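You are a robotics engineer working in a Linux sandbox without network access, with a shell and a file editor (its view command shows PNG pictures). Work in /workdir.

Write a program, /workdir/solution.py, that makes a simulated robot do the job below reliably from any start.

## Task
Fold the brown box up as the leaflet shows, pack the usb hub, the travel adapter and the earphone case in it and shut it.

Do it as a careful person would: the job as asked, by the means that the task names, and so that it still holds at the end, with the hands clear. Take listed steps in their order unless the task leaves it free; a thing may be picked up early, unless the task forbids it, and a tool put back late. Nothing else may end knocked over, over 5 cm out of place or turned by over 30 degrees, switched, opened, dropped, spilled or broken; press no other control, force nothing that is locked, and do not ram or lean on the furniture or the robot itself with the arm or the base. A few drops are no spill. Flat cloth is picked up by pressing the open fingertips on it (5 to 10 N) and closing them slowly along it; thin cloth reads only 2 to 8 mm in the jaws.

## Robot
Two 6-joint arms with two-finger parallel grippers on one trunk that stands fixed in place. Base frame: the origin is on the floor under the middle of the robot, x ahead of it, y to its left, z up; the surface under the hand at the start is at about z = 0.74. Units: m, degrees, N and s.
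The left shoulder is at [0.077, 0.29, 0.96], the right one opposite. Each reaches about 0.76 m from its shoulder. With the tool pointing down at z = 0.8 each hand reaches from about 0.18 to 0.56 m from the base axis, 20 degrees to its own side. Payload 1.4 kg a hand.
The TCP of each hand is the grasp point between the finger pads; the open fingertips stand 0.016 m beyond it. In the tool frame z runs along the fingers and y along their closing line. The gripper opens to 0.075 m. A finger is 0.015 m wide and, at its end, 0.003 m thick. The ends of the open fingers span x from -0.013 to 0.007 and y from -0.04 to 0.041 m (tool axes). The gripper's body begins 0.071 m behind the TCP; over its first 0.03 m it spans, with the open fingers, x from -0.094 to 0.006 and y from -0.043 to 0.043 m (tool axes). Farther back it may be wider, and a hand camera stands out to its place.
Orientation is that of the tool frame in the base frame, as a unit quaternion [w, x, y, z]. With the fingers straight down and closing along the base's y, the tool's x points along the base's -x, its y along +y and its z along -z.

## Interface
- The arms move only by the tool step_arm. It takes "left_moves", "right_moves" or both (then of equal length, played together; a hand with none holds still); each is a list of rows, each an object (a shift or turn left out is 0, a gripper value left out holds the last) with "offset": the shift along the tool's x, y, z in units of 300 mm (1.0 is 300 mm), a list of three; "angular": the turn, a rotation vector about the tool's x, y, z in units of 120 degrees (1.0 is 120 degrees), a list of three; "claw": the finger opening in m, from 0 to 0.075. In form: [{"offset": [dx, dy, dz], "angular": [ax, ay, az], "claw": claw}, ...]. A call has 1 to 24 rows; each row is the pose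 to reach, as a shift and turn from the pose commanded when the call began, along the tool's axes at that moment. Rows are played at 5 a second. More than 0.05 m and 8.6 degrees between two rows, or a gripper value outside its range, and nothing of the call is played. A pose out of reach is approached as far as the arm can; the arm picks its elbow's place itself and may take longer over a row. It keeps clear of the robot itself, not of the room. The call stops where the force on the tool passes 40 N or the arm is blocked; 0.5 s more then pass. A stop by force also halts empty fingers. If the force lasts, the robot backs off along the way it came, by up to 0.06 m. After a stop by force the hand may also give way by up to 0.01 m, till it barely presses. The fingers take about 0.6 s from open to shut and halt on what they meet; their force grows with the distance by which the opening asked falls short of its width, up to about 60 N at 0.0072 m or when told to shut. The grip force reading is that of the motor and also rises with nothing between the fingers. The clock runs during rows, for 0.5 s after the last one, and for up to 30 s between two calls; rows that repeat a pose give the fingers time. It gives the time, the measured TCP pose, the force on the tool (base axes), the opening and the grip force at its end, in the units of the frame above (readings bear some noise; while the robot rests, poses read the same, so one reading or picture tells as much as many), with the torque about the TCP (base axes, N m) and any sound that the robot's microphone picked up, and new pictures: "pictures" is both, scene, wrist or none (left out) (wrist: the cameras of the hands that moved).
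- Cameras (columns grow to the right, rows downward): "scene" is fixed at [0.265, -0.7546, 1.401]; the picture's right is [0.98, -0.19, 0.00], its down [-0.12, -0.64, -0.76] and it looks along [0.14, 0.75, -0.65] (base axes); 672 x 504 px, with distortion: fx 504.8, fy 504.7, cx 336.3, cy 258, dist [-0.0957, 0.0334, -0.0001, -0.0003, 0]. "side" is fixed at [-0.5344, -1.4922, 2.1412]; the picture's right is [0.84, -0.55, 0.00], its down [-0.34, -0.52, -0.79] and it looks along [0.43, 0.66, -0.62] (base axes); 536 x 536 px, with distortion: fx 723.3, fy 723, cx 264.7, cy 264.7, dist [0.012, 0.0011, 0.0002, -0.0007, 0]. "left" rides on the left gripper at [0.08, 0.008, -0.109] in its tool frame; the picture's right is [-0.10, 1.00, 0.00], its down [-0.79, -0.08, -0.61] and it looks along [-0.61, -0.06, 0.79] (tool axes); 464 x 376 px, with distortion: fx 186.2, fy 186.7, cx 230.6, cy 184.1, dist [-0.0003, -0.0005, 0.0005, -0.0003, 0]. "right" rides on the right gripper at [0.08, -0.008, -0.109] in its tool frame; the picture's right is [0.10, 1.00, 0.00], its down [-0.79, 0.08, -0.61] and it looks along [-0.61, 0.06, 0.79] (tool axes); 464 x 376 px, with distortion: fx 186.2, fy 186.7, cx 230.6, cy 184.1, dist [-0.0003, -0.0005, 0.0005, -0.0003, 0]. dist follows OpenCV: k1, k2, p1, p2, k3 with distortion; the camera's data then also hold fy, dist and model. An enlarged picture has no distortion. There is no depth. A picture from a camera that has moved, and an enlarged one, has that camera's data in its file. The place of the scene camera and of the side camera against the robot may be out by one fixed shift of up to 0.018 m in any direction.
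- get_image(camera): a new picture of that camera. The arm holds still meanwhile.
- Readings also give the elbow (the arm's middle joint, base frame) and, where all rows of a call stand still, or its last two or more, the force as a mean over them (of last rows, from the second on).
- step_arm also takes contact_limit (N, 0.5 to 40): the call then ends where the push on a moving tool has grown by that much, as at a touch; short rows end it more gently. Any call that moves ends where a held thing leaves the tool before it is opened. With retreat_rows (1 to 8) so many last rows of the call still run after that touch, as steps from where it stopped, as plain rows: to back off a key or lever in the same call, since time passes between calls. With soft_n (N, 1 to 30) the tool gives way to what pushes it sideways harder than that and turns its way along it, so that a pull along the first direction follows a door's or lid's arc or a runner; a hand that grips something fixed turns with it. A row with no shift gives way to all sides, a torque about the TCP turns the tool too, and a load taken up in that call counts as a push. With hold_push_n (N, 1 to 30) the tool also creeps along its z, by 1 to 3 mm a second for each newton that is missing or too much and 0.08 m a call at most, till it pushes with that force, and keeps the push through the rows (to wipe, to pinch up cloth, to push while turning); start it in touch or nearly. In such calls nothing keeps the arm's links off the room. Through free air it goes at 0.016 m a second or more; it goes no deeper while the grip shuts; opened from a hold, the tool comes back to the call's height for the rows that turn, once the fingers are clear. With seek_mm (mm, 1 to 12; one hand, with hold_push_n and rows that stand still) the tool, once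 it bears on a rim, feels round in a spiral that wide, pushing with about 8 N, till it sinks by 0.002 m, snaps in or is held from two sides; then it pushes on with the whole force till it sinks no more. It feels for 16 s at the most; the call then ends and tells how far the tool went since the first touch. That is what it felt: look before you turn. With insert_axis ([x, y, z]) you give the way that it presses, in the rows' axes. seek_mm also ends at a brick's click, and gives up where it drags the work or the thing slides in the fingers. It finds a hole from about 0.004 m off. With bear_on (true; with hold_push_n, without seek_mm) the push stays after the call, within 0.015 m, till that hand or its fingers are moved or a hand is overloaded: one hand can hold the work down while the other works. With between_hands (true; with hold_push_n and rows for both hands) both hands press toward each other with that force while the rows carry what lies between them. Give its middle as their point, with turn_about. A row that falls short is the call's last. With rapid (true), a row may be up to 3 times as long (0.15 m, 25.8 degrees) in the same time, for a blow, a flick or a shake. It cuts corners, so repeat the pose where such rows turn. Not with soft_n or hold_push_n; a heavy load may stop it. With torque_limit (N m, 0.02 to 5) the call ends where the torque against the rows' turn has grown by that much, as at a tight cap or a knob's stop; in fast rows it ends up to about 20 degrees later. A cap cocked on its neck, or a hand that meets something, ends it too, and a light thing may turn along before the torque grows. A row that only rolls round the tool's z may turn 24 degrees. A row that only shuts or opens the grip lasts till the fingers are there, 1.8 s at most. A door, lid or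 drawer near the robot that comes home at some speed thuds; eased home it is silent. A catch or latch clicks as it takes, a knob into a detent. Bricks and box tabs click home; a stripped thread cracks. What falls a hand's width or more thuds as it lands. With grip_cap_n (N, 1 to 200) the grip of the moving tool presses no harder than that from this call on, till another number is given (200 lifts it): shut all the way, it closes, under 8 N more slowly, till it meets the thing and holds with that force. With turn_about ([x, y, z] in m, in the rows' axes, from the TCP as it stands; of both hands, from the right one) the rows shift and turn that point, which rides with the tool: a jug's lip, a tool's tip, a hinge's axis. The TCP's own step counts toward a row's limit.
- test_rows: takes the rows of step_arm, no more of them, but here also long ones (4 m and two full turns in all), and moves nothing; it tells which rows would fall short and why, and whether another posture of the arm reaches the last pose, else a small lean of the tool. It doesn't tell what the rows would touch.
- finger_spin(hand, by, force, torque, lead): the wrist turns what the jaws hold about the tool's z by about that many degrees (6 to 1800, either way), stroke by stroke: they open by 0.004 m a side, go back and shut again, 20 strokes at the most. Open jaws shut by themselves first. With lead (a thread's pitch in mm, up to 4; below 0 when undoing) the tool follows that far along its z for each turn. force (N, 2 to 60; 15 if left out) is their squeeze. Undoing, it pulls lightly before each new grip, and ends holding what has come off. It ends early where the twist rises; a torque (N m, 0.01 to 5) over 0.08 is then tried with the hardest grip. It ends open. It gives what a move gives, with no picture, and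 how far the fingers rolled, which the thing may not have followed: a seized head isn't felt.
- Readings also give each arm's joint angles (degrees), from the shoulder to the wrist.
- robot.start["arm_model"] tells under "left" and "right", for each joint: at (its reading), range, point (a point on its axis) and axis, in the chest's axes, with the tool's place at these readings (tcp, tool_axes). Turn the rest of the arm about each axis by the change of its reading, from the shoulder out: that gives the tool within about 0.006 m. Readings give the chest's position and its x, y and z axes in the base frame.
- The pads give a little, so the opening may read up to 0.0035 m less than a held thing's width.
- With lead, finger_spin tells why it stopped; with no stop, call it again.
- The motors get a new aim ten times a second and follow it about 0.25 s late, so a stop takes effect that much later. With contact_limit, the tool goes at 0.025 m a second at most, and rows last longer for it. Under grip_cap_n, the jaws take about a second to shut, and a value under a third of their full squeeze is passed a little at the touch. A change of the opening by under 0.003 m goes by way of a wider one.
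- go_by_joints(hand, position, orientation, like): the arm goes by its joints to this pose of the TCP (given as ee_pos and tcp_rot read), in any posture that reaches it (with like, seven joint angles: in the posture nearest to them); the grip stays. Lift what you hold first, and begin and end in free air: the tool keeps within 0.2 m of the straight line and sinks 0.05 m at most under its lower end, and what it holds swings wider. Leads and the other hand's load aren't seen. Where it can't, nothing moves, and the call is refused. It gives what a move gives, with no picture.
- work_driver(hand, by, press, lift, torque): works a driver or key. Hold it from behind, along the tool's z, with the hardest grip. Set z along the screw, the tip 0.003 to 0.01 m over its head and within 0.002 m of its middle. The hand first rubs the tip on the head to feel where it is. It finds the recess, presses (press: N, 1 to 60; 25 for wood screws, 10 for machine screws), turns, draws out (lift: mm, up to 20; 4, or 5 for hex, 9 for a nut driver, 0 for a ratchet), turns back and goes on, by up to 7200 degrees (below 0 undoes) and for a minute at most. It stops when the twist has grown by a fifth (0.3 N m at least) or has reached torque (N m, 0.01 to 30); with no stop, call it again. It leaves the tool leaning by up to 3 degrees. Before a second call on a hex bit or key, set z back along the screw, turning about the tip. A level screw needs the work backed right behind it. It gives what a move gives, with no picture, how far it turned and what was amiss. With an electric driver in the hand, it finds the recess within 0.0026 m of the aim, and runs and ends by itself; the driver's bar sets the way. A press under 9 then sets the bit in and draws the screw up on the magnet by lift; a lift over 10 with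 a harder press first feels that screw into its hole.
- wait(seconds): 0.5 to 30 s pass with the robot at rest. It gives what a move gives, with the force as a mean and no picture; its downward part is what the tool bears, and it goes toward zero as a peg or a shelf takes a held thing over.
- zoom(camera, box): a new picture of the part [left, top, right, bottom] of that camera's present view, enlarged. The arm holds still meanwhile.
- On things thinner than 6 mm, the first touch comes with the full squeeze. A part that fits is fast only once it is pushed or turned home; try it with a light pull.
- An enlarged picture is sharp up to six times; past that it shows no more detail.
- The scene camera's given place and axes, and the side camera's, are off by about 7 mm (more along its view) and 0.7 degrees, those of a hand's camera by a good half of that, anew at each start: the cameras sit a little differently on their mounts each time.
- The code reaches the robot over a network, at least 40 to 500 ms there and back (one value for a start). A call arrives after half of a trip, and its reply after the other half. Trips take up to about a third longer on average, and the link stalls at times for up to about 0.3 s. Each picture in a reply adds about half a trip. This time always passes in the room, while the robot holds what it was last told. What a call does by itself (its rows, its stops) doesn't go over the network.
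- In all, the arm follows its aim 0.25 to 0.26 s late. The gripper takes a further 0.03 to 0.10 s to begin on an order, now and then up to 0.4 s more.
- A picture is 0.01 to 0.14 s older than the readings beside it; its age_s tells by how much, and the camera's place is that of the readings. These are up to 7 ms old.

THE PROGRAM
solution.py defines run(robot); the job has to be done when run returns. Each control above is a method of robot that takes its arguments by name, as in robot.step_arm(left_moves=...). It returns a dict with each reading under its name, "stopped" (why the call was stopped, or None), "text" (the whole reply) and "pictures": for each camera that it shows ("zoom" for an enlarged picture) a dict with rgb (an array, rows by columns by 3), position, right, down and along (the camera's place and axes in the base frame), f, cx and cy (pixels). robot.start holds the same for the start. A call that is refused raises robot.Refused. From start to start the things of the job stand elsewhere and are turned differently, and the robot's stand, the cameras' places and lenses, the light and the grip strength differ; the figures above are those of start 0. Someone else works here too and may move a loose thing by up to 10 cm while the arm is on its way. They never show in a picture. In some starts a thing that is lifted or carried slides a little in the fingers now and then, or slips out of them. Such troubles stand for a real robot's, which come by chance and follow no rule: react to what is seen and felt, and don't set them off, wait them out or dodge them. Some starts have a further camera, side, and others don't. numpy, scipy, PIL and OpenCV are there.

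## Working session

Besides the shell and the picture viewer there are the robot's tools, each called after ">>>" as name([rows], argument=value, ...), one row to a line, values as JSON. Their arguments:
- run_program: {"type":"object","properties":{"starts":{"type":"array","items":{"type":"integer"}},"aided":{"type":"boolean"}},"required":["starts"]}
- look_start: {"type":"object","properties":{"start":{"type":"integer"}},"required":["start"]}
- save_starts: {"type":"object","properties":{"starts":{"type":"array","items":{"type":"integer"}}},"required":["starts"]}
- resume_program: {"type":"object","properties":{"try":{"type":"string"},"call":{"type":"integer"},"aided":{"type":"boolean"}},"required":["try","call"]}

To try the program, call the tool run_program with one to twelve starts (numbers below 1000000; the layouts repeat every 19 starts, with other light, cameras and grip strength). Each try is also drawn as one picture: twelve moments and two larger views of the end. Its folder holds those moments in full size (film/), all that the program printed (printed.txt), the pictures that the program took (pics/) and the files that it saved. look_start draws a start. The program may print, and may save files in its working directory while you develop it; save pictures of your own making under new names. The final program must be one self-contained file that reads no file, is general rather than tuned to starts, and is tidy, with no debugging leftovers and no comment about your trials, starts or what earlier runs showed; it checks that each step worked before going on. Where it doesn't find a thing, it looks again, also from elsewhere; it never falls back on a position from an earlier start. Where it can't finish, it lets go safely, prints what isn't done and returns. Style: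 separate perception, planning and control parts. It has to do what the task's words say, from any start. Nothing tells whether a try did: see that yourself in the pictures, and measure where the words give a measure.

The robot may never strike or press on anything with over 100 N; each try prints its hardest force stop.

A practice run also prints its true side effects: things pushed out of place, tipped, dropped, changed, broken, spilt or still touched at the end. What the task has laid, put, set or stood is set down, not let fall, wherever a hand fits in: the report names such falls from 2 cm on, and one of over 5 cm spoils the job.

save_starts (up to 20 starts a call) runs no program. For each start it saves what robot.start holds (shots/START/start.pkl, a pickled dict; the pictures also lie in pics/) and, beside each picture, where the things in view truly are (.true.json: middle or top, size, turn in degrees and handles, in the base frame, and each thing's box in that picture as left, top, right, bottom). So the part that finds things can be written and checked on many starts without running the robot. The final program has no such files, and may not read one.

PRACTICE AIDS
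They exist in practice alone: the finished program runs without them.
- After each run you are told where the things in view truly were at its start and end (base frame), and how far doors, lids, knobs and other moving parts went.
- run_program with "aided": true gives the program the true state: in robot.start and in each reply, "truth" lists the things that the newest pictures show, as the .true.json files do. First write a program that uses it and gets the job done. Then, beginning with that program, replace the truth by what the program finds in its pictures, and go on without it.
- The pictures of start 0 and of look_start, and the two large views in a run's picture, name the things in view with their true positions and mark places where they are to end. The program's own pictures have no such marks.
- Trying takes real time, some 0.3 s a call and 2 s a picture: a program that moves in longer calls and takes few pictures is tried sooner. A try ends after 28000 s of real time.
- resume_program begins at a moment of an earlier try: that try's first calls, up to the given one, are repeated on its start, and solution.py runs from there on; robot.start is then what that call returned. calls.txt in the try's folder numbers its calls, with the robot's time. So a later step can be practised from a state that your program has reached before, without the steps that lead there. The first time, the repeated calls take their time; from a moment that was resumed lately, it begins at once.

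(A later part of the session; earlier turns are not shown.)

View /workdir/pics/a.png

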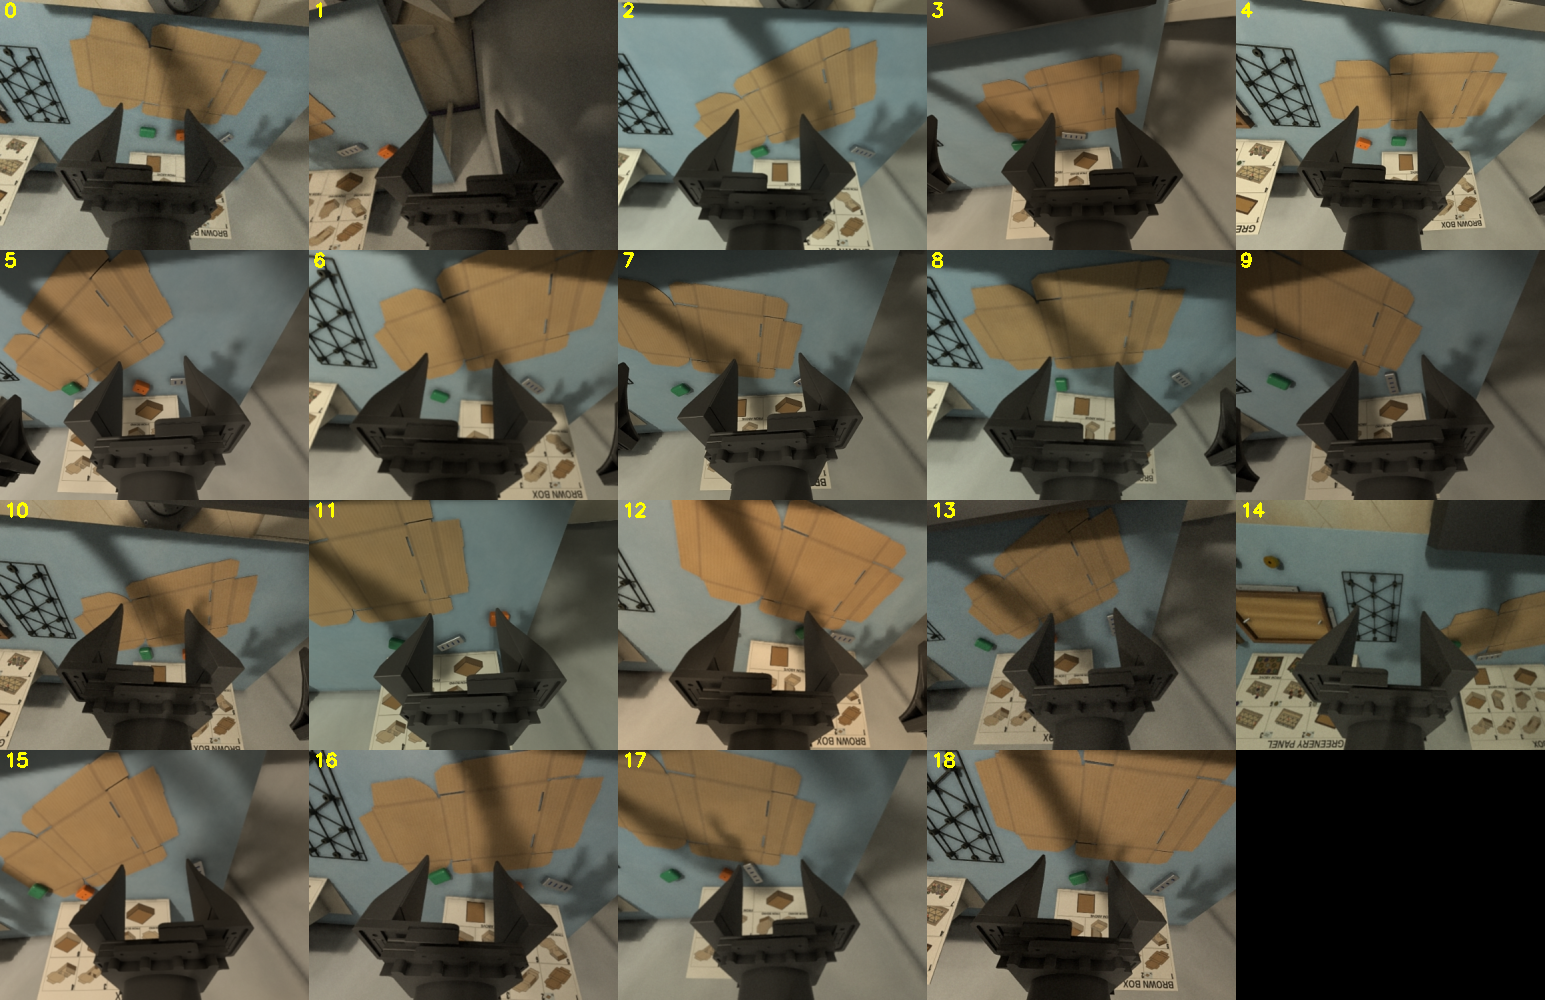

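```bash
cd /workdir; ls dev; cat dev/core.py
```

```text
__pycache__
cal.pkl
calib.pkl
cl1.py
cl2.py
clear.pkl
clear2.pkl
clear_a.pkl
core.py
ctl.py
dbg.py
e1.py
exp.py
fold.py
fold_ok1.py
geo.py
k.pkl
kin.py
lib0.py
mkcal.py
ortho.py
reach.py
spheres.pkl
t.py
t2.py
vis.py
import re

import cv2
import numpy as np

HANDS = ("left", "right")
TABLE_Z = 0.74
MM = 0.001


# ---------------------------------------------------------------- geometry

def vec(*a):
    return np.array(a, float)


def unit(v):
    v = np.asarray(v, float)
    return v / np.linalg.norm(v)


def cross(a, b):
    return vec(a[1] * b[2] - a[2] * b[1], a[2] * b[0] - a[0] * b[2], a[0] * b[1] - a[1] * b[0])


def rot(v):
    """Rotation matrix of a rotation vector."""
    return cv2.Rodrigues(np.asarray(v, float))[0]


def rotvec(R):
    """Rotation vector of a rotation matrix."""
    v = 0.5 * vec(R[2, 1] - R[1, 2], R[0, 2] - R[2, 0], R[1, 0] - R[0, 1])
    s, c = np.linalg.norm(v), 0.5 * (np.trace(R) - 1)
    if s > 1e-6:
        return v * np.arctan2(s, c) / s
    return v if c > 0 else cv2.Rodrigues(R)[0].ravel()


def rx(deg):
    return rot(vec(np.radians(deg), 0, 0))


def ry(deg):
    return rot(vec(0, np.radians(deg), 0))


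def rz(deg):
    return rot(vec(0, 0, np.radians(deg)))


def nearest_rotation(M):
    u, _, v = np.linalg.svd(M)
    return u @ v


def from_quat(q):
    w, x, y, z = unit(q)
    return np.array([[1 - 2 * (y * y + z * z), 2 * (x * y - z * w), 2 * (x * z + y * w)],
                     [2 * (x * y + z * w), 1 - 2 * (x * x + z * z), 2 * (y * z - x * w)],
                     [2 * (x * z - y * w), 2 * (y * z + x * w), 1 - 2 * (x * x + y * y)]])


def to_quat(R):
    v = rotvec(R)
    a = np.linalg.norm(v)
    return [float(np.cos(a / 2))] + (v * 0.5 * np.sinc(a / 2 / np.pi)).tolist()


class Pose:
    """A rigid frame: origin p and axes R."""

    def __init__(self, p, R):
        self.p, self.R = np.asarray(p, float), R

    def __mul__(self, other):
        return Pose(self.p + self.R @ other.p, self.R @ other.R)

    def __call__(self, points):
        return np.asarray(points, float) @ self.R.T + self.p

    def inv(self):
        return Pose(-self.R.T @ self.p, self.R.T)

    def shifted(self, d):
        return Pose(self.p + d, self.R)

    def toward(self, other, t):
        return Pose(self.p + (other.p - self.p) * t, self.R @ rot(rotvec(self.R.T @ other.R) * t))

    def gap(self, other):
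        """Distance and angle (degrees) to another frame."""
        return np.linalg.norm(other.p - self.p), np.degrees(np.linalg.norm(rotvec(self.R.T @ other.R)))


DOWN = np.diag([-1.0, 1.0, -1.0])


# ---------------------------------------------------------------- arm model

JOINTS = [0, 1, 3, 4, 5, 6]
TIP = Pose(vec(0, 0, 0.016), np.eye(3))
LEAST_ELBOW = np.radians(42)
HOME_JOINTS = np.radians([25, 25, 90, 55, 90, 0])


class ArmModel:
    """Kinematics as the motors read them, and as the hand camera shows them to be."""

    # joint zeros, base shift, base tilt, sag, link lengths, camera shift, camera turn
    PRIOR = np.r_[0.02, 0.02, 0.02, 0.10, 0.05, 0.05, [0.02] * 3, [0.02] * 3,
                  0.001, 0.002, 0.006, 0.006, [0.003] * 2, [0.004] * 3, [0.006] * 3]

    def __init__(self, model, chest):
        self.zero = np.radians(np.array(model["at"])[JOINTS])
        self.limits = np.radians(np.array(model["range"])[JOINTS])
        self.points = np.array(model["point"])[JOINTS] + chest
        self.axes = np.array([unit(a) for a in np.array(model["axis"])[JOINTS]])
        self.tool = Pose(np.array(model["tcp"]) + chest, nearest_rotation(np.array(model["tool_axes"]).T))
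        self.errors = np.zeros(len(self.PRIOR))
        self.mount = None

    def chain(self, q):
        """The TCP, and each joint's point and axis."""
        R, t = np.eye(3), np.zeros(3)
        points, axes = [], []
        for a, p, d in zip(self.axes, self.points, q - self.zero):
            points.append(R @ p + t)
            axes.append(R @ a)
            R = R @ rot(a * d)
            t = points[-1] - R @ p
        return Pose(t, R) * self.tool, np.array(points), np.array(axes)

    def read_tcp(self, q):
        return self.chain(q)[0]

    def true_tcp(self, q, errors=None):
        e = self.errors if errors is None else errors
        tcp, points, axes = self.chain(q)
        centres = np.array([(points[1] + points[2]) / 2, (points[2] + points[3]) / 2, points[4],
                            tcp(vec(-0.044, 0, -0.1))])
        weights = vec(13.7, 9.8, 6.9, 8.8)
        q = q + e[:6]
        for j in range(1, 5):
            first = min(j - 1, 3)
            lever = weights[first:] @ (centres[first:] - points[j])
            q[j] += e[11 + j] * (axes[j][1] * lever[0] - axes[j][0] * lever[1])
        tcp, points, _ = self.chain(q)
        p = tcp.p + e[16] * unit(points[2] - points[1]) + e[17] * unit(points[3] - points[2])
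        tilt = rot(e[9:12])
        return Pose(self.points[0] + tilt @ (p - self.points[0]) + e[6:9], tilt @ tcp.R)

    def tip(self, q):
        return self.true_tcp(q) * TIP

    def true_mount(self, errors=None):
        e = self.errors if errors is None else errors
        return Pose(self.mount.p + e[18:21], rot(e[21:24]) @ self.mount.R)

    def camera(self, q, errors=None):
        return self.true_tcp(q, errors) * self.true_mount(errors)

    def solve(self, goal, q, forward=None, margin=0.0):
        """Joint angles near q that bring the fingertips (or another frame) to goal, and what is left over."""
        forward = forward or self.tip
        low, high = self.limits[:, 0] + margin, self.limits[:, 1] - margin
        if margin:
            low[2] = LEAST_ELBOW
        for _ in range(40):
            now = forward(q)
            miss = np.r_[goal.p - now.p, 0.2 * rotvec(goal.R @ now.R.T)]
            if np.linalg.norm(miss) < 2e-5:
                break
            _, points, axes = self.chain(q)
            J = np.vstack([np.cross(axes, now.p - points).T, 0.2 * axes.T])
            step = np.linalg.solve(J.T @ J + 2e-5 * np.eye(6), J.T @ miss)
            q = np.clip(q + step * min(1, 0.3 / np.abs(step).max()), low, high)
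        return q, np.linalg.norm(miss)


# ---------------------------------------------------------------- control

FREE = np.zeros(6)


def wrench(force, lever=(0, 0, 0)):
    """A force that acts at a lever from the middle of the fingertips."""
    return np.r_[force, cross(lever, force)]


class Trouble(Exception):
    """A step did not work."""


class Arms:
    """Moves both arms along paths of true fingertip poses, making up for the joints' friction."""

    LAG_UP = np.radians([0.60, 1.40, 1.10, 1.35, 1.35, 1.02])
    LAG_DOWN = np.radians([0.65, 1.70, 1.25, 1.45, 1.25, 1.02])
    PLAY = np.radians(0.15)
    STIFFNESS = vec(80, 80, 80, 10, 10, 10)

    def __init__(self, robot):
        self.robot, self.reply, self.clicks = robot, robot.start, 0
        chest = np.round(robot.start["chest position"], 3)
        self.model = {h: ArmModel(robot.start["arm_model"][h], chest) for h in HANDS}
        self.command = {h: self.motors(h) for h in HANDS}
        self.goal = dict(self.command)
        self.force = {h: FREE for h in HANDS}

    def motors(self, hand):
        r, m = self.reply, self.model[hand]
        read = Pose(r[hand + "_ee_pos"], from_quat(r[hand + "_tcp_rot"]))
        return m.solve(read, np.radians(np.array(r[hand + "_joint angles"])[JOINTS]), m.read_tcp)[0]

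    def links(self, hand):
        """The joints' angles behind the gears' play."""
        q = self.motors(hand)
        return q - self.PLAY * np.clip((self.command[hand] - q) / (0.6 * self.LAG_UP), -1, 1)

    def tip(self, hand):
        return self.model[hand].tip(self.links(hand))

    def aim(self, hand):
        return self.model[hand].tip(self.goal[hand])

    def width(self, hand):
        return self.reply[hand + "_width"]

    def take(self, reply):
        self.reply = reply
        self.clicks += sum(line.count("click") for line in reply["text"].split("\n") if line.startswith("heard"))
        return reply

    def anchor(self):
        """Make the commanded poses known ones: those at which the hands stand."""
        for _ in range(3):
            stops = []
            for h in HANDS:
                q = self.motors(h)
                tcp = self.model[h].read_tcp(q)
                reply = self.take(self.robot.go_by_joints(hand=h, position=tcp.p.tolist(), orientation=to_quat(tcp.R)))
                self.command[h], self.goal[h], self.force[h] = q, q, FREE
                stops.append(reply["stopped"])
            if not any(stops):
                return

    def strain(self, hand, q, force):
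        """How far the command has to lead the joints for the fingertips to exert this force and torque."""
        tcp, points, axes = self.model[hand].chain(q)
        return (np.cross(axes, tcp(TIP.p) - points) @ force[:3] + axes @ force[3:]) / self.STIFFNESS

    def commands(self, hand, path, forces, touching):
        at = self.goal[hand] if touching else self.links(hand)
        load = self.strain(hand, self.goal[hand], self.force[hand])
        command, out = self.command[hand] - load, []
        for q, force in zip(path, forces):
            moves = np.abs(q - at) > np.radians(0.12)
            lag = np.where(q > at, self.LAG_UP, -self.LAG_DOWN)
            if not out:
                out.append(np.where(moves, at + 0.85 * lag, command) + load)
            command, at = np.where(moves, q + lag, command), np.where(moves, q, at)
            out.append(command + self.strain(hand, q, force))
        return out

    def spaced(self, targets):
        """Rows that lead from the present command through these ones, in steps that the arms accept."""
        rows = [{h: self.command[h] for h in targets[0]}]
        for b in targets:
            a = rows[-1]
            gaps = [self.model[h].read_tcp(a[h]).gap(self.model[h].read_tcp(b[h])) for h in b]
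            n = int(max(max(d / 0.044, t / 7.8) for d, t in gaps)) + 1
            rows += [{h: a[h] + (b[h] - a[h]) * (k + 1) / n for h in b} for k in range(n)]
        return rows[1:]

    def send(self, targets, claw=None, carrying=False, **options):
        """Send joint commands as rows. A stop makes both hands forget their command, so both are set anew."""
        claw, rows = claw or {}, self.spaced(targets)
        while rows:
            part, moves = rows[:24], {}
            for h in part[0]:
                back = self.model[h].read_tcp(self.command[h]).inv()
                steps = [back * self.model[h].read_tcp(row[h]) for row in part]
                moves[h + "_moves"] = [{"offset": (s.p / 0.3).tolist(),
                                        "angular": (np.degrees(rotvec(s.R)) / 120).tolist(),
                                        **({"claw": claw[h]} if h in claw else {})} for s in steps]
            reply = self.take(self.robot.step_arm(**moves, **options))
            self.command.update(part[-1])
            if not reply["stopped"] and "out of reach" not in reply["text"]:
                rows = rows[24:]
                continue
            before, goal, force = dict(self.command), dict(self.goal), dict(self.force)
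            self.anchor()
            if carrying or "left the tool" not in (reply["stopped"] or ""):
                raise Trouble(reply["stopped"] or "a pose is out of reach")
            row = re.search(r"row (\d+)", reply["stopped"] + reply["text"])
            rest = rows[min(int(row[1]) if row else len(part), len(rows)) - 1:]
            rows, self.goal, self.force = self.spaced([{**before, **r} for r in rest]), goal, force

    def play(self, paths, forces, rest=1, touching=(), **options):
        """Run joint paths, one row a point."""
        todo = {h: self.commands(h, path, forces[h], h in touching or self.force[h].any()) for h, path in paths.items()}
        self.send([{h: c[min(i, len(c) - 1)] for h, c in todo.items()}
                   for i in range(max(map(len, todo.values())) + rest)], **options)
        for h in paths:
            self.goal[h], self.force[h] = paths[h][-1], forces[h][-1]

    def follow(self, ways, step=0.02, turn=6.0, **options):
        """Move fingertips through lists of poses, each alone or with the force to exert there.

        The lists of two hands are played in step."""
        ways = {h: [p if isinstance(p, tuple) else (p, FREE) for p in (w if isinstance(w, list) else [w])]
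                for h, w in ways.items()}
        count = max(map(len, ways.values()))
        ways = {h: [(self.aim(h), self.force[h])] + w + [w[-1]] * (count - len(w)) for h, w in ways.items()}
        paths, forces = {h: [self.goal[h]] for h in ways}, {h: [] for h in ways}
        for i in range(count):
            legs = {h: w[i] + w[i + 1] for h, w in ways.items()}
            n = 1 + int(max(max(a.gap(b)[0] / step, a.gap(b)[1] / turn, np.linalg.norm(g - f) / 3)
                            for a, f, b, g in legs.values()))
            for h, (a, f, b, g) in legs.items():
                for t in np.arange(1, n + 1) / n:
                    q, miss = self.model[h].solve(a.toward(b, t), paths[h][-1], margin=0.05)
                    if miss > 0.004:
                        raise Trouble("a pose is out of the %s arm's reach (%d, %s, %s)" % (h, i, miss, np.degrees(q)))
                    paths[h].append(q)
                    forces[h].append(f + (g - f) * t)
        self.play({h: p[1:] for h, p in paths.items()}, forces, **options)

    def settle(self, hand, within=0.0012, tries=3):
        """Take out what friction has left of the last free move."""
        for _ in range(tries):
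            if self.tip(hand).gap(self.aim(hand))[0] < within:
                return
            miss = np.clip(self.goal[hand] - self.links(hand), -0.02, 0.02)
            lag = np.where(miss > 0, self.LAG_UP, -self.LAG_DOWN)
            ahead = self.command[hand] - self.links(hand)
            command = np.where(ahead * np.sign(miss) > 0.6 * np.abs(lag), self.command[hand] + miss,
                               self.goal[hand] + 0.9 * lag)
            command = np.where(np.abs(miss) > np.radians(0.12), command, self.command[hand])
            self.send([{hand: (self.command[hand] + command) / 2}, {hand: command}, {hand: command}])

    def grip(self, hand, width, rows=4, **options):
        self.send([{hand: self.command[hand]}] * rows, claw={hand: width}, **options)
```

```bash
cd /workdir; cat dev/fold.py
```

```text
from dbg import *
UP=vec(0,0,1)
OTHER={'left':'right','right':'left'}
SIGN={'left':1,'right':-1}
STIFF=1.1   # N m a radian, for each metre of crease
def moment(width,angle):
    """N mm that a crease of this width (mm) takes when first folded to this angle"""
    return STIFF*width*np.radians(np.interp(angle,[0,8,21,45,90,137,180],[0,8,15,27,46,60,70]))
class Crease:
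    def __init__(s,point,out,length,width,normal=UP):
        s.H,s.u,s.n,s.L,s.W=vec(*point),vec(*out),vec(*normal),length,width; s.axis=cross(s.u,s.n)
    def turn(s,deg): return rot(s.axis*np.radians(deg))
    def along(s,deg): return s.turn(deg)@s.u
    def face(s,deg): return s.turn(deg)@s.n
class Folder:
    verbose=False
    def __init__(s,L): s.L=L; s.a=L.a
    def P(s,p,R): return s.L.B*Pose(np.asarray(p,float)*MM,R)
    def N(s,f,at=(0,0,0)): return s.L.N(*f,at=at)
    def here(s,h):
        t=s.L.B.inv()*s.a.aim(h); return t.p/MM,t.R
    def locate(s,tag='',**k):
        s.L.view(tag=tag,**k); s.L.B=s.L.r.box(); s.L.say(tag,[])
    def rise(s,h,z=90,**k):
        p,R=s.here(h)
        if p[2]<z: s.a.follow({h:[s.P(p,R),s.P(p+UP*6,R),s.P([p[0],p[1],z],R)]},step=0.025,**k)
    def park(s,h,claw=None):
        s.rise(h); s.a.follow({h:Pose(vec(.28,SIGN[h]*.27,.95),DOWN)},step=0.04,turn=7,claw={} if claw is None else {h:claw})
    def go(s,h,p,R,claw,above=90):
        s.rise(h,above)
        s.a.follow({h:[s.P([p[0],p[1],max(above,p[2])],R)]},step=0.04,turn=7,claw={h:claw},grip_cap_n=200)
        s.a.follow({h:[s.P(p,R)]},step=0.02)
    def hold(s,h,x,y,R,claw=0,force=18,z=3):
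        s.go(h,(x,y,z+9),R,claw)
        s.a.follow({h:[s.P((x,y,z),R),(s.P((x,y,z-1),R),s.N((0,0,-force)))]},step=0.005)
    def drag(s,goal,spots,down=9):
        """Fingertips pressed on the card at these spots take it along to the goal."""
        a=s.a; B=s.L.B
        for h,(x,y) in spots.items(): s.go(h,(x,y,12),B.R.T@DOWN,0)
        a.follow({h:[s.P((x,y,3),B.R.T@DOWN),(s.P((x,y,2),B.R.T@DOWN),wrench(-down*UP))] for h,(x,y) in spots.items()},step=0.005)
        want={h:a.tip(h).p+goal(vec(x,y,0)*MM)-B(vec(x,y,0)*MM) for h,(x,y) in spots.items()}
        def pose(p): return Pose(np.r_[p[:2],TABLE_Z+0.002],DOWN)
        way={}
        for h in spots:
            p=a.tip(h).p; d=want[h]-p; f=wrench(0.55*down*d/max(0.01,np.linalg.norm(d))-down*UP)
            way[h]=[(pose(p),f),(pose(want[h]),f),(pose(want[h]),wrench(-down*UP))]
        a.follow(way,step=0.012)
        print('drag',*[(want[h]-a.tip(h).p)*1000 for h in spots])
        a.follow({h:[pose(a.tip(h).p),pose(a.tip(h).p).shifted(0.06*UP)] for h in spots},step=0.02)
    def bite(s,h,c,R0,roll=32,down=24,d=13,cap=13,inward=3,turn=2.6):
        """One finger presses the card behind the crease; the other takes the edge and levers it up."""
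        a=s.a; wide=min(75,c.L+d+7); flat=-np.degrees(3/wide)
        def T(roll,w,z=2):
            return s.P(vec(*(c.H-d*c.u)[:2],z)+c.along(roll)*w/2,c.turn(roll)@R0)
        def F(t,w,f,share=0,push=0): return s.N(-UP*f*(1-share)-c.u*push,-c.along(t)*w/2)+s.N(-UP*f*share,c.along(t)*w/2)
        def state():
            t=s.L.B.inv()*a.tip(h); i=t.p/MM-t.R[:,1]*np.sign(t.R[:,1]@c.u)*a.width(h)*500
            return 'r%.1f in%.0f w%.1f g%.0f F%.0f,%.0f | '%(np.degrees(np.arcsin(t.R[:,2]@c.u)),(c.H-i)@c.u,a.width(h)*1000,a.reply[h+'_gripper_force'],(s.L.B.R@c.u)@a.reply[h+'_wrist_force'],a.reply[h+'_wrist_force'][2])
        p=s.L.B.inv()*T(flat,wide,20); s.go(h,p.p/MM,p.R,wide*MM,above=s.here(h)[0][2] if s.here(h)[0][2]<30 else 90)
        held=False; o='bite '; t=flat
        try:
            a.follow({h:[T(flat,wide,3),(T(flat,wide),F(0,wide,5,.5)),(T(flat,wide),F(0,wide,down,.25))]},step=0.004); o+=state()
            a.follow({h:[(T(flat,wide-8),F(0,wide,down,.25,inward))]},claw={h:(c.L-14)*MM},rest=6,grip_cap_n=cap); w=a.width(h)*1000; o+=state()
            t=roll
            a.follow({h:[(T(u,w-u/12),F(u,w,down,-0.06,inward)) for u in np.linspace(2,roll,7)]},turn=turn,rest=0,carrying=True); o+=state()
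            held=a.width(h)>(c.L-5)*MM and a.reply[h+'_gripper_force']>2
            if held: a.take(s.L.r.wait(seconds=2))
            a.follow({h:[(T(t,w),F(t,w,down)),(T(t,wide),F(t,wide,down/2))]},step=0.008,turn=5,claw={h:wide*MM})
        except Trouble as e:
            held=None if 'force' in str(e) else False
        print(o,held)
        a.follow({h:[T(t,wide),T(flat,wide,24).shifted(s.L.B.R@c.u*0.002)]},step=0.008,claw={h:wide*MM})
        return held
    def sweep(s,h,c,pose,start,top,holder=None,wait=0,extra=1.0,depth=11):
        """The shut fingers push a raised panel over."""
        a=s.a; r=c.L-8
        def way(t,push=True):
            edge=c.H+c.along(t)*c.L-c.face(t)*1.5+c.u*4.5-UP*depth; edge[2]=max(edge[2],2)
            onto=c.H+c.along(t)*r-c.face(t)*3.5
            k=np.clip((t-90)/20,0,1); p=edge*(1-k)+onto*k
            f=c.face(t)*(moment(c.W,t)/r+extra*k)-c.along(t)*np.interp(t,[30,80],[3.5,0])
            if holder is not None:
                to=vec(*holder,0)-p; f=f+c.axis*(f@c.u)*(to@c.axis)/(to@c.u)
            return (s.P(p,pose(t)),s.N(f)) if push else s.P(p+c.u*6,pose(t))
        p=s.L.B.inv()*way(start,False); s.go(h,p.p/MM+c.u*6,p.R,0)
        a.follow({h:[way(start,False)]+[way(t) for t in np.linspace(start,top,int((top-start)/10)+1)]},step=0.008)
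        if wait: a.take(s.L.r.wait(seconds=wait))
        s.L.view(tag='top',at=tuple(c.H)); s.L.say('top',[h])
        a.follow({h:[way(t,False) for t in np.linspace(top,top*.55,6)]},step=0.012); s.rise(h)
    def side(s,k):
        c=Crease((k*81.5,40,1.5),(k,0,0),50,167)
        s.bite('left',c,rz(-90)@DOWN); s.rise('left',60); s.locate('bitten')
        lean=lambda t: ry(np.interp(t,[20,90,135],[-8,-5,-5]) if k<0 else 0)@rx(-22)@rz(-90)@DOWN
        p=c.H+c.u*62+UP*40; s.go('left',p,lean(0),0)
        s.hold('right',-k*55,-20,rx(30)@rz(90+20*k)@DOWN)
        s.L.mark('held')
        s.sweep('left',c,lean,14,132,holder=(-k*55,-20),wait=15)
        s.park('right'); s.locate('side')
    def ear(s,k,end,top=142):
        """k: far or near side; end: front or back"""
        name='brown box '+('left' if k>0 else 'right')
        h='left' if end>0 else 'right'; start=s.L.r.truth[name+(' front ear' if end>0 else ' back ear')]['now']
        c=Crease((k*81.5,end*83.3,13),(0,end,0),58,46,(-k,0,0))
        def way(t,push=True):
            R=ry(-k*np.interp(t,[60,130],[0,5]))@rx(-end*np.interp(t,[60,130],[15,27]))@rz(60*end)@DOWN
            n=c.face(t); off=1.5+6.5*abs(n@R[:,0])+2*abs(n@R[:,1])
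            p=c.H+c.along(t)*42-n*(off if push else off+12)
            return (s.P(p,R),s.N(n*moment(46,t)/42)) if push else s.P(p,R)
        p=s.L.B.inv()*way(start-8,False); s.go(h,p.p/MM,p.R,0,above=75)
        s.a.follow({h:[way(t) for t in np.linspace(start,top,12)]},step=0.012)
        s.a.take(s.L.r.wait(seconds=5))
        s.L.hand(h,'top'); s.L.say('top',[h])
        s.a.follow({h:[way(t,False) for t in np.linspace(top,85,5)]},step=0.012); s.rise(h,75)
        s.L.hand(h,'ear'); s.L.say('ear',[])
    def finger(s,h,toward=None):
        """Where the tip of the finger on that side of the jaws is (mm, box frame)."""
        t=s.L.B.inv()*s.a.tip(h); y=t.R[:,1]
        return t.p/MM+(0 if toward is None else y*np.sign(y@toward)*s.a.width(h)*500)
    def lift(s,h,c,R,top,w=45,press=4,wait=0,most=8):
        """The outer finger's pad takes the raised edge of a panel by friction and carries it over."""
        a=s.a; inward=R[:,1]*np.sign(-R[:,1]@c.u); r=c.L-11
        def at(p,f): return (s.P(p+inward*w/2,R),s.N(f,-inward*w/2))
        def edge(t):
            p=c.H+c.along(t)*c.L-c.face(t)*1.5-UP*13; p[2]=max(p[2],0); return p
        def onto(t): return c.H+c.along(t)*r-c.face(t)*(1.5+np.interp(t,[90,180],[0,2]))
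        s.go(h,edge(0)+c.u*9+inward*w/2+UP*8,R,w*MM)
        a.follow({h:[at(edge(0)+c.u*9,0*UP),at(edge(0)+c.u*7,-UP),at(edge(0),-UP-c.u),at(edge(0),-UP-c.u*(press+1))]},step=0.004)
        a.follow({h:[at(edge(t),c.face(t)*moment(c.W,t)/c.L-c.along(t)*np.interp(t,[45,75],[press,0])) for t in np.linspace(14,75,13)]},step=0.008,rest=0)
        bias=np.zeros(3); t=90; o=''
        for _ in range(14):
            f=c.face(t)*moment(c.W,t)/r
            a.follow({h:[at(onto(t),f+bias)]},step=0.005,rest=1)
            p=s.finger(h,c.u); e=p-onto(t); phi=t+np.degrees(np.arctan2(e@c.face(t),r+e@c.along(t)))
            o+='%.0f:%.0f r%.0f b%.0f,%.0f | '%(t,phi,r+e@c.along(t),bias@c.face(t),bias@c.along(t))
            if phi>top-2.5: break
            bias-=0.15*e; bias*=min(1,most/np.linalg.norm(bias)); t=min(top,max(t,phi+16))
        print(o); a.take(s.L.r.wait(seconds=wait))
        s.L.hz(h,[130,110,330,260],'%d'%top); s.L.say('%d'%top,[h])
        a.follow({h:[at(onto(top),f*.7)]+[at(onto(t)+c.u*2,0*UP) for t in np.linspace(top-20,top*.58,5)]},step=0.012); s.rise(h)
    def clamp(s,h,k,angle=87,force=10):
        """Pinch a side from above and hold it upright."""
        e=SIGN[h]; R=ry(k*(90-angle))@rx(-38*e)@rz(-90*e)@DOWN
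        p=vec(k*(81.5+30*np.cos(np.radians(angle))),e*48,33)
        s.go(h,p,R,0.034,above=75); s.a.settle(h)
        s.a.grip(h,0,rows=6,grip_cap_n=25)
        s.a.follow({h:[(s.P(p,R),s.N((0,0,-force)))]})
    def unclamp(s,h):
        p,R=s.here(h); s.a.follow({h:[s.P(p,R)]},rest=0); s.a.grip(h,0.03,rows=3,grip_cap_n=200); s.rise(h,75)
    def over(s,k,start,top=147):
        a=s.a; h='left'
        c=Crease((k*81.5,30,1.5),(k,0,0),50,167); r=40
        R=rx(-22)@rz(-90)@DOWN
        def way(t,push=True,more=0):
            p=c.H+c.along(t)*r-c.face(t)*3.5
            f=c.face(t)*(moment(c.W,t)/r*np.clip((t-start)/50,0,1)+more)
            return (s.P(p,R),s.N(f)) if push else s.P(p+c.u*6,R)
        def angle():
            d=(s.L.B.inv()*a.tip(h)).p/MM-c.H; return np.degrees(np.arctan2(d[2],d@c.u))+2
        p=s.L.B.inv()*way(start,False); s.go(h,p.p/MM+c.u*6,p.R,0)
        s.hold('right',-k*50,-55,rx(35)@rz(90+20*k)@DOWN)
        a.follow({h:[way(start,False)]+[way(t) for t in np.linspace(start,135,7)]},step=0.008)
        for m in (4,6,8,10,12,14):
            a.follow({h:[way(top,True,m)]},step=0.008,rest=8); print(m,'%.1f'%angle())
            if angle()>top-2: break
        a.follow({h:[way(top,True,m-3)]}); a.take(s.L.r.wait(seconds=6)); s.L.hand(h,'waited'); s.L.say('waited %.1f'%angle(),[h])
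        a.follow({h:[way(top)]+[way(t,False) for t in np.linspace(top,78,6)]},step=0.012); s.rise(h)
        s.park('right')
    def A(s,y,z,lean,w=0,f=(0,0),side=0):
        R=ry(side)@rx(-lean)@DOWN; y_=R[:,1]*w/2
        return (s.P(vec(0,y,z)+y_,R),s.N((0,f[0],f[1]),-y_))
    def front1(s):
        a=s.a; h='left'; A=s.A
        p=s.L.B.inv()*A(207,14,30)[0]; s.go(h,p.p/MM,p.R,0)
        a.follow({h:[A(203,2,30),A(190,2,30,0,(-1,0)),A(188,3,30,0,(-3,0))]},step=0.005)
        a.follow({h:[A(183,18,30,0,(-3,0.3)),A(172,36,30,0,(-2,0.5)),A(152,52,30,0,(-1.5,0.5)),A(120,60,30,0,(-1.5,0.5))]},step=0.006)
        a.follow({h:[A(120,61,32,48,(-1.5,0))]},claw={h:0.048},step=0.01)
        a.follow({h:[A(104,70,32,48,(-1.5,0)),A(88,72,32,48,(-1.5,-.5))]},step=0.006)
    def front2(s):
        a=s.a; h='left'; bias=np.zeros(2); A=s.A
        def finger():
            t=s.L.B.inv()*a.tip(h); return (t.p/MM-t.R[:,1]*a.width(h)*500)[1:]
        for y,z,lean,w,f in [(76,69,30,48,(-1.5,-.5)),(65,64,27,48,(-1.5,-1)),(58,57,22,48,(-1.5,-1.5)),(56,51,18,47,(-1,-2)),(56,45,14,45,(-1,-2.5)),(60,36,9,40,(-1,-3)),(67,28,3,30,(-1,-3))]:
            a.follow({h:[A(y,z,lean,w,bias+f)]},step=0.004,turn=3,claw={h:w*MM})
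            e=finger()-vec(y,z); bias[0]-=0.15*e[0]; bias[1]=np.clip(bias[1]-0.3*e[1],-4,2)
        a.follow({h:[A(72,23,0,22,(0,-3))]},step=0.006,claw={h:0.020},rest=2)
        a.follow({h:[A(78,21,0,10,(0,-4))]},step=0.006,claw={h:0},grip_cap_n=200,rest=10)
        a.grip(h,0.013); a.follow({h:[A(76,26,0,13,(0,0),20)]},turn=3)
        a.follow({h:[A(78,26,0,10,(0,0),20)]},claw={h:0.0095},rest=4)
        R=rx(45)@rz(-45)@DOWN
        s.go('right',(-62,0,80),R,0,above=80)
        y=(s.L.B.inv()*a.tip(h)).p[1]/MM+6
        a.follow({'right':[s.P((-62,y,68),R)]})
        c0=a.clicks
        for f in (14,19,23,26):
            try: a.follow({'right':[(s.P((-62,y,52),R),s.N((0,0,-f)))]},step=0.004,rest=4)
            except Trouble as e: print(e)
            print(f,a.clicks-c0)
            if a.clicks>c0: break
        a.follow({'right':[s.P((-62,y,54),R),s.P((-62,y,70),R),s.P((-62,0,90),R)]},step=0.012)
        a.grip(h,0.03); a.follow({h:[A(83,42,0,0,(0,0),20),A(83,62,0,0,(0,0),10),A(83,90,0)]},step=0.015); s.L.hand(h,'front'); s.L.say('front',[])
    def prise(s,h,c,R,name,least=19,**k):
        down=21
        for i in range(5):
            held=s.bite(h,c,R,down=down,**k); down-=3*(held is None); s.rise(h,60); s.L.hand(h,'bitten'); s.L.B=s.L.r.box(); s.L.say('bitten',[])
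            if s.L.r.truth['brown box '+name]['now']>=least: break
    def lidparts(s):
        flap=Crease((0,-300.7,1.5),(0,-1,0),40.3,143)
        wing={k:Crease((k*77.2,-250,1.5),(k,0,0),41.6,147) for k in (-1,1)}
        s.park('left')
        for k in wing: s.prise('right',wing[k],rz(90)@DOWN,('left' if k>0 else 'right')+' lid wing')
        s.prise('right',flap,DOWN,'lid flap')
        s.go('right',(0,-300,70),DOWN,0.045)
        s.hold('left',0,-190,rx(-42)@DOWN,force=20); s.L.mark('bitten')
        for k in wing:
            wing[k].H[1]=-262
            s.lift('right',wing[k],ry(k*8)@rx(30)@rz(90)@DOWN,143,wait=6); s.L.hand('right'); s.L.say('wing',[])
        s.lift('right',flap,rx(10)@DOWN,107,wait=5); s.L.hand('right'); s.L.say('flap',[])
        s.go('right',(0,-330,90),DOWN,0); s.go('left',(0,130,90),rx(-40)@DOWN,0); s.L.hand('right'); s.L.B=s.L.r.box(); s.L.say('lid parts',[]); s.L.mark('lidparts')
    def onlid(s,wall,lid,along,depth,x=0):
        """A point of the lid, or that deep under it, at these angles of back wall and lid."""
        w,t=np.radians([wall,wall+lid])
        return vec(x,-86.5-51*np.cos(w)-along*np.cos(t)+depth*np.sin(t),1.5+51*np.sin(w)+along*np.sin(t)+depth*np.cos(t))
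    def look(s,tag,hs=HANDS,cam='side'): s.L.view(cam=cam,at=(0,-60,60),half=0.22,tag=tag); s.L.say(tag,hs)
    def back(s,wing=86):
        a=s.a; P=s.P; N=s.N
        s.hold('left',-20,5,rx(-43)@rz(-90)@DOWN,force=14)
        R=lambda w: rx(np.interp(w,[0,20,70],[12,12,-1]))@rz(90)@DOWN
        x=-77.2-31*np.cos(np.radians(wing))
        def at(w,pull=0):
            p=s.onlid(w,w*.1,133,29,x-w/25); u=unit(p-vec(x,-86.5,0)); return (P(p,R(w)),N(u*pull+vec(0,u[2],-u[1])*moment(167,w)/170))
        s.go('right',s.onlid(0,0,133,29,x),R(0),0.026); a.grip('right',0,rows=6,grip_cap_n=12)
        a.follow({'right':[at(w,2.5) for w in (10,20,30,45,60,70,83)]},step=0.015); s.look('82')
        a.take(s.L.r.wait(seconds=3))
        a.follow({'right':[at(w,1) for w in (65,45)]},step=0.015)
        a.grip('right',0.02,grip_cap_n=200); p,R=s.here('right'); a.follow({'right':[P(p-R[:,2]*50+vec(0,20,0),R)]})
        s.rise('left'); s.look('free'); s.L.mark('back')
    def shut(s):
        a=s.a; P=s.P; N=s.N
        def look(t,hs=HANDS): s.L.hand('left',t); s.L.say(t+' est %.0f'%lid(),hs)
        def lid():
            p=s.finger('right'); return 90-np.degrees(np.arctan2(p[2]-52.4,p[1]+86.5))
        def l(f,lean=57,w=0,down=16):
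            R=rx(-lean)@DOWN; y=R[:,1]*w/2; return (P(vec(0,83,52)-y,R),N((0,-f,-down),y))
        s.hold('left',0,83,rx(-57)@DOWN,force=16,z=53)
        R=rx(50)@DOWN
        def r(w,t,more=0,push=0,at=40):
            u=np.radians(w+t); n=vec(0,np.sin(u),np.cos(u)); f=max(moment(155,t),64)/at+more
            return (P(s.onlid(w,t,at,0),rx(np.interp(t,[0,60],[50,30]))@DOWN),N(n*f+vec(0,push,0)))
        p,R0=s.here('right')
        a.follow({'right':[P((p[0],p[1],250),R0),P((0,-330,230),rx(30)@DOWN),P((0,-350,150),R),P((0,-320,40),R)]},step=0.03,claw={'right':0})
        a.follow({'right':[(P((0,-200,36),R),N((0,1,0))),r(50,0)],'left':[l(2)]},step=0.012)
        a.follow({'right':[r(65,0),r(80,5),r(88,12)],'left':[l(3)]},step=0.008)
        a.follow({'right':[r(89,30,push=.5),r(89,45,push=.5),r(89,55,push=.5)],'left':[l(2)]},step=0.004); look('55')
        s.L.mark('55'); s.tuck()
    def tuck(s):
        a=s.a; P=s.P; N=s.N
        def look(t,hs=HANDS): s.L.hand('left',t); s.L.say(t+' est %.0f'%lid(),hs)
        def lid():
            p=s.finger('right'); return 90-np.degrees(np.arctan2(p[2]-52.4,p[1]+86.5))
        def r(w,t,more=0,push=0,at=80):
            u=np.radians(w+t); n=vec(0,np.sin(u),np.cos(u)); f=max(moment(155,t),64)/at+more
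            return (P(s.onlid(w,t,at,0),rx(30)@DOWN),N(n*f+vec(0,push,0)))
        RL=rx(-57)@DOWN; R2=rx(-24)@DOWN
        a.follow({'right':[r(89,60,0,1,60),r(89,64,0,1.5,85),r(89,64,0,0,80)]},step=0.005); look('64')
        a.follow({'left':[P((0,83,54),RL),P((0,90,62),RL),P((0,125,64),RL),P((0,125,63),R2)]},step=0.012)
        a.follow({'right':[r(89,73)]},step=0.004); look('73')
        a.follow({'left':[P((0,102,63),R2),(P((0,86,63),R2),N((0,-2,0)))],'right':[r(89,73),r(89,72,.5,1)]},step=0.005); look('half')
        a.follow({'left':[(P((0,72,63),R2),N((0,-3.5,0)))],'right':[r(88,71,1,1.5)]},step=0.004); look('in')
        for more in (3,5,7):
            a.follow({'right':[r(88,82,more,1.5)],'left':[(P((0,72,63),R2),N((0,-3.5,1)))]},step=0.004,rest=3); look('down')
            if lid()>79.5: break
        a.follow({'left':[P((0,100,68),R2)],'right':[r(89,84,3,.5)]},step=0.008); look('away')
        a.follow({'right':[r(89,91,4,0)]},step=0.004,rest=5); look('pressed')
        s.L.mark('pressed')
        s.rise('right',120); look('right off',[]); s.rise('left',120); look('free',[])
        s.park('right')
        a.take(s.L.r.wait(seconds=30)); look('30 s',[]); s.look('30 s',[],'scene')
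```

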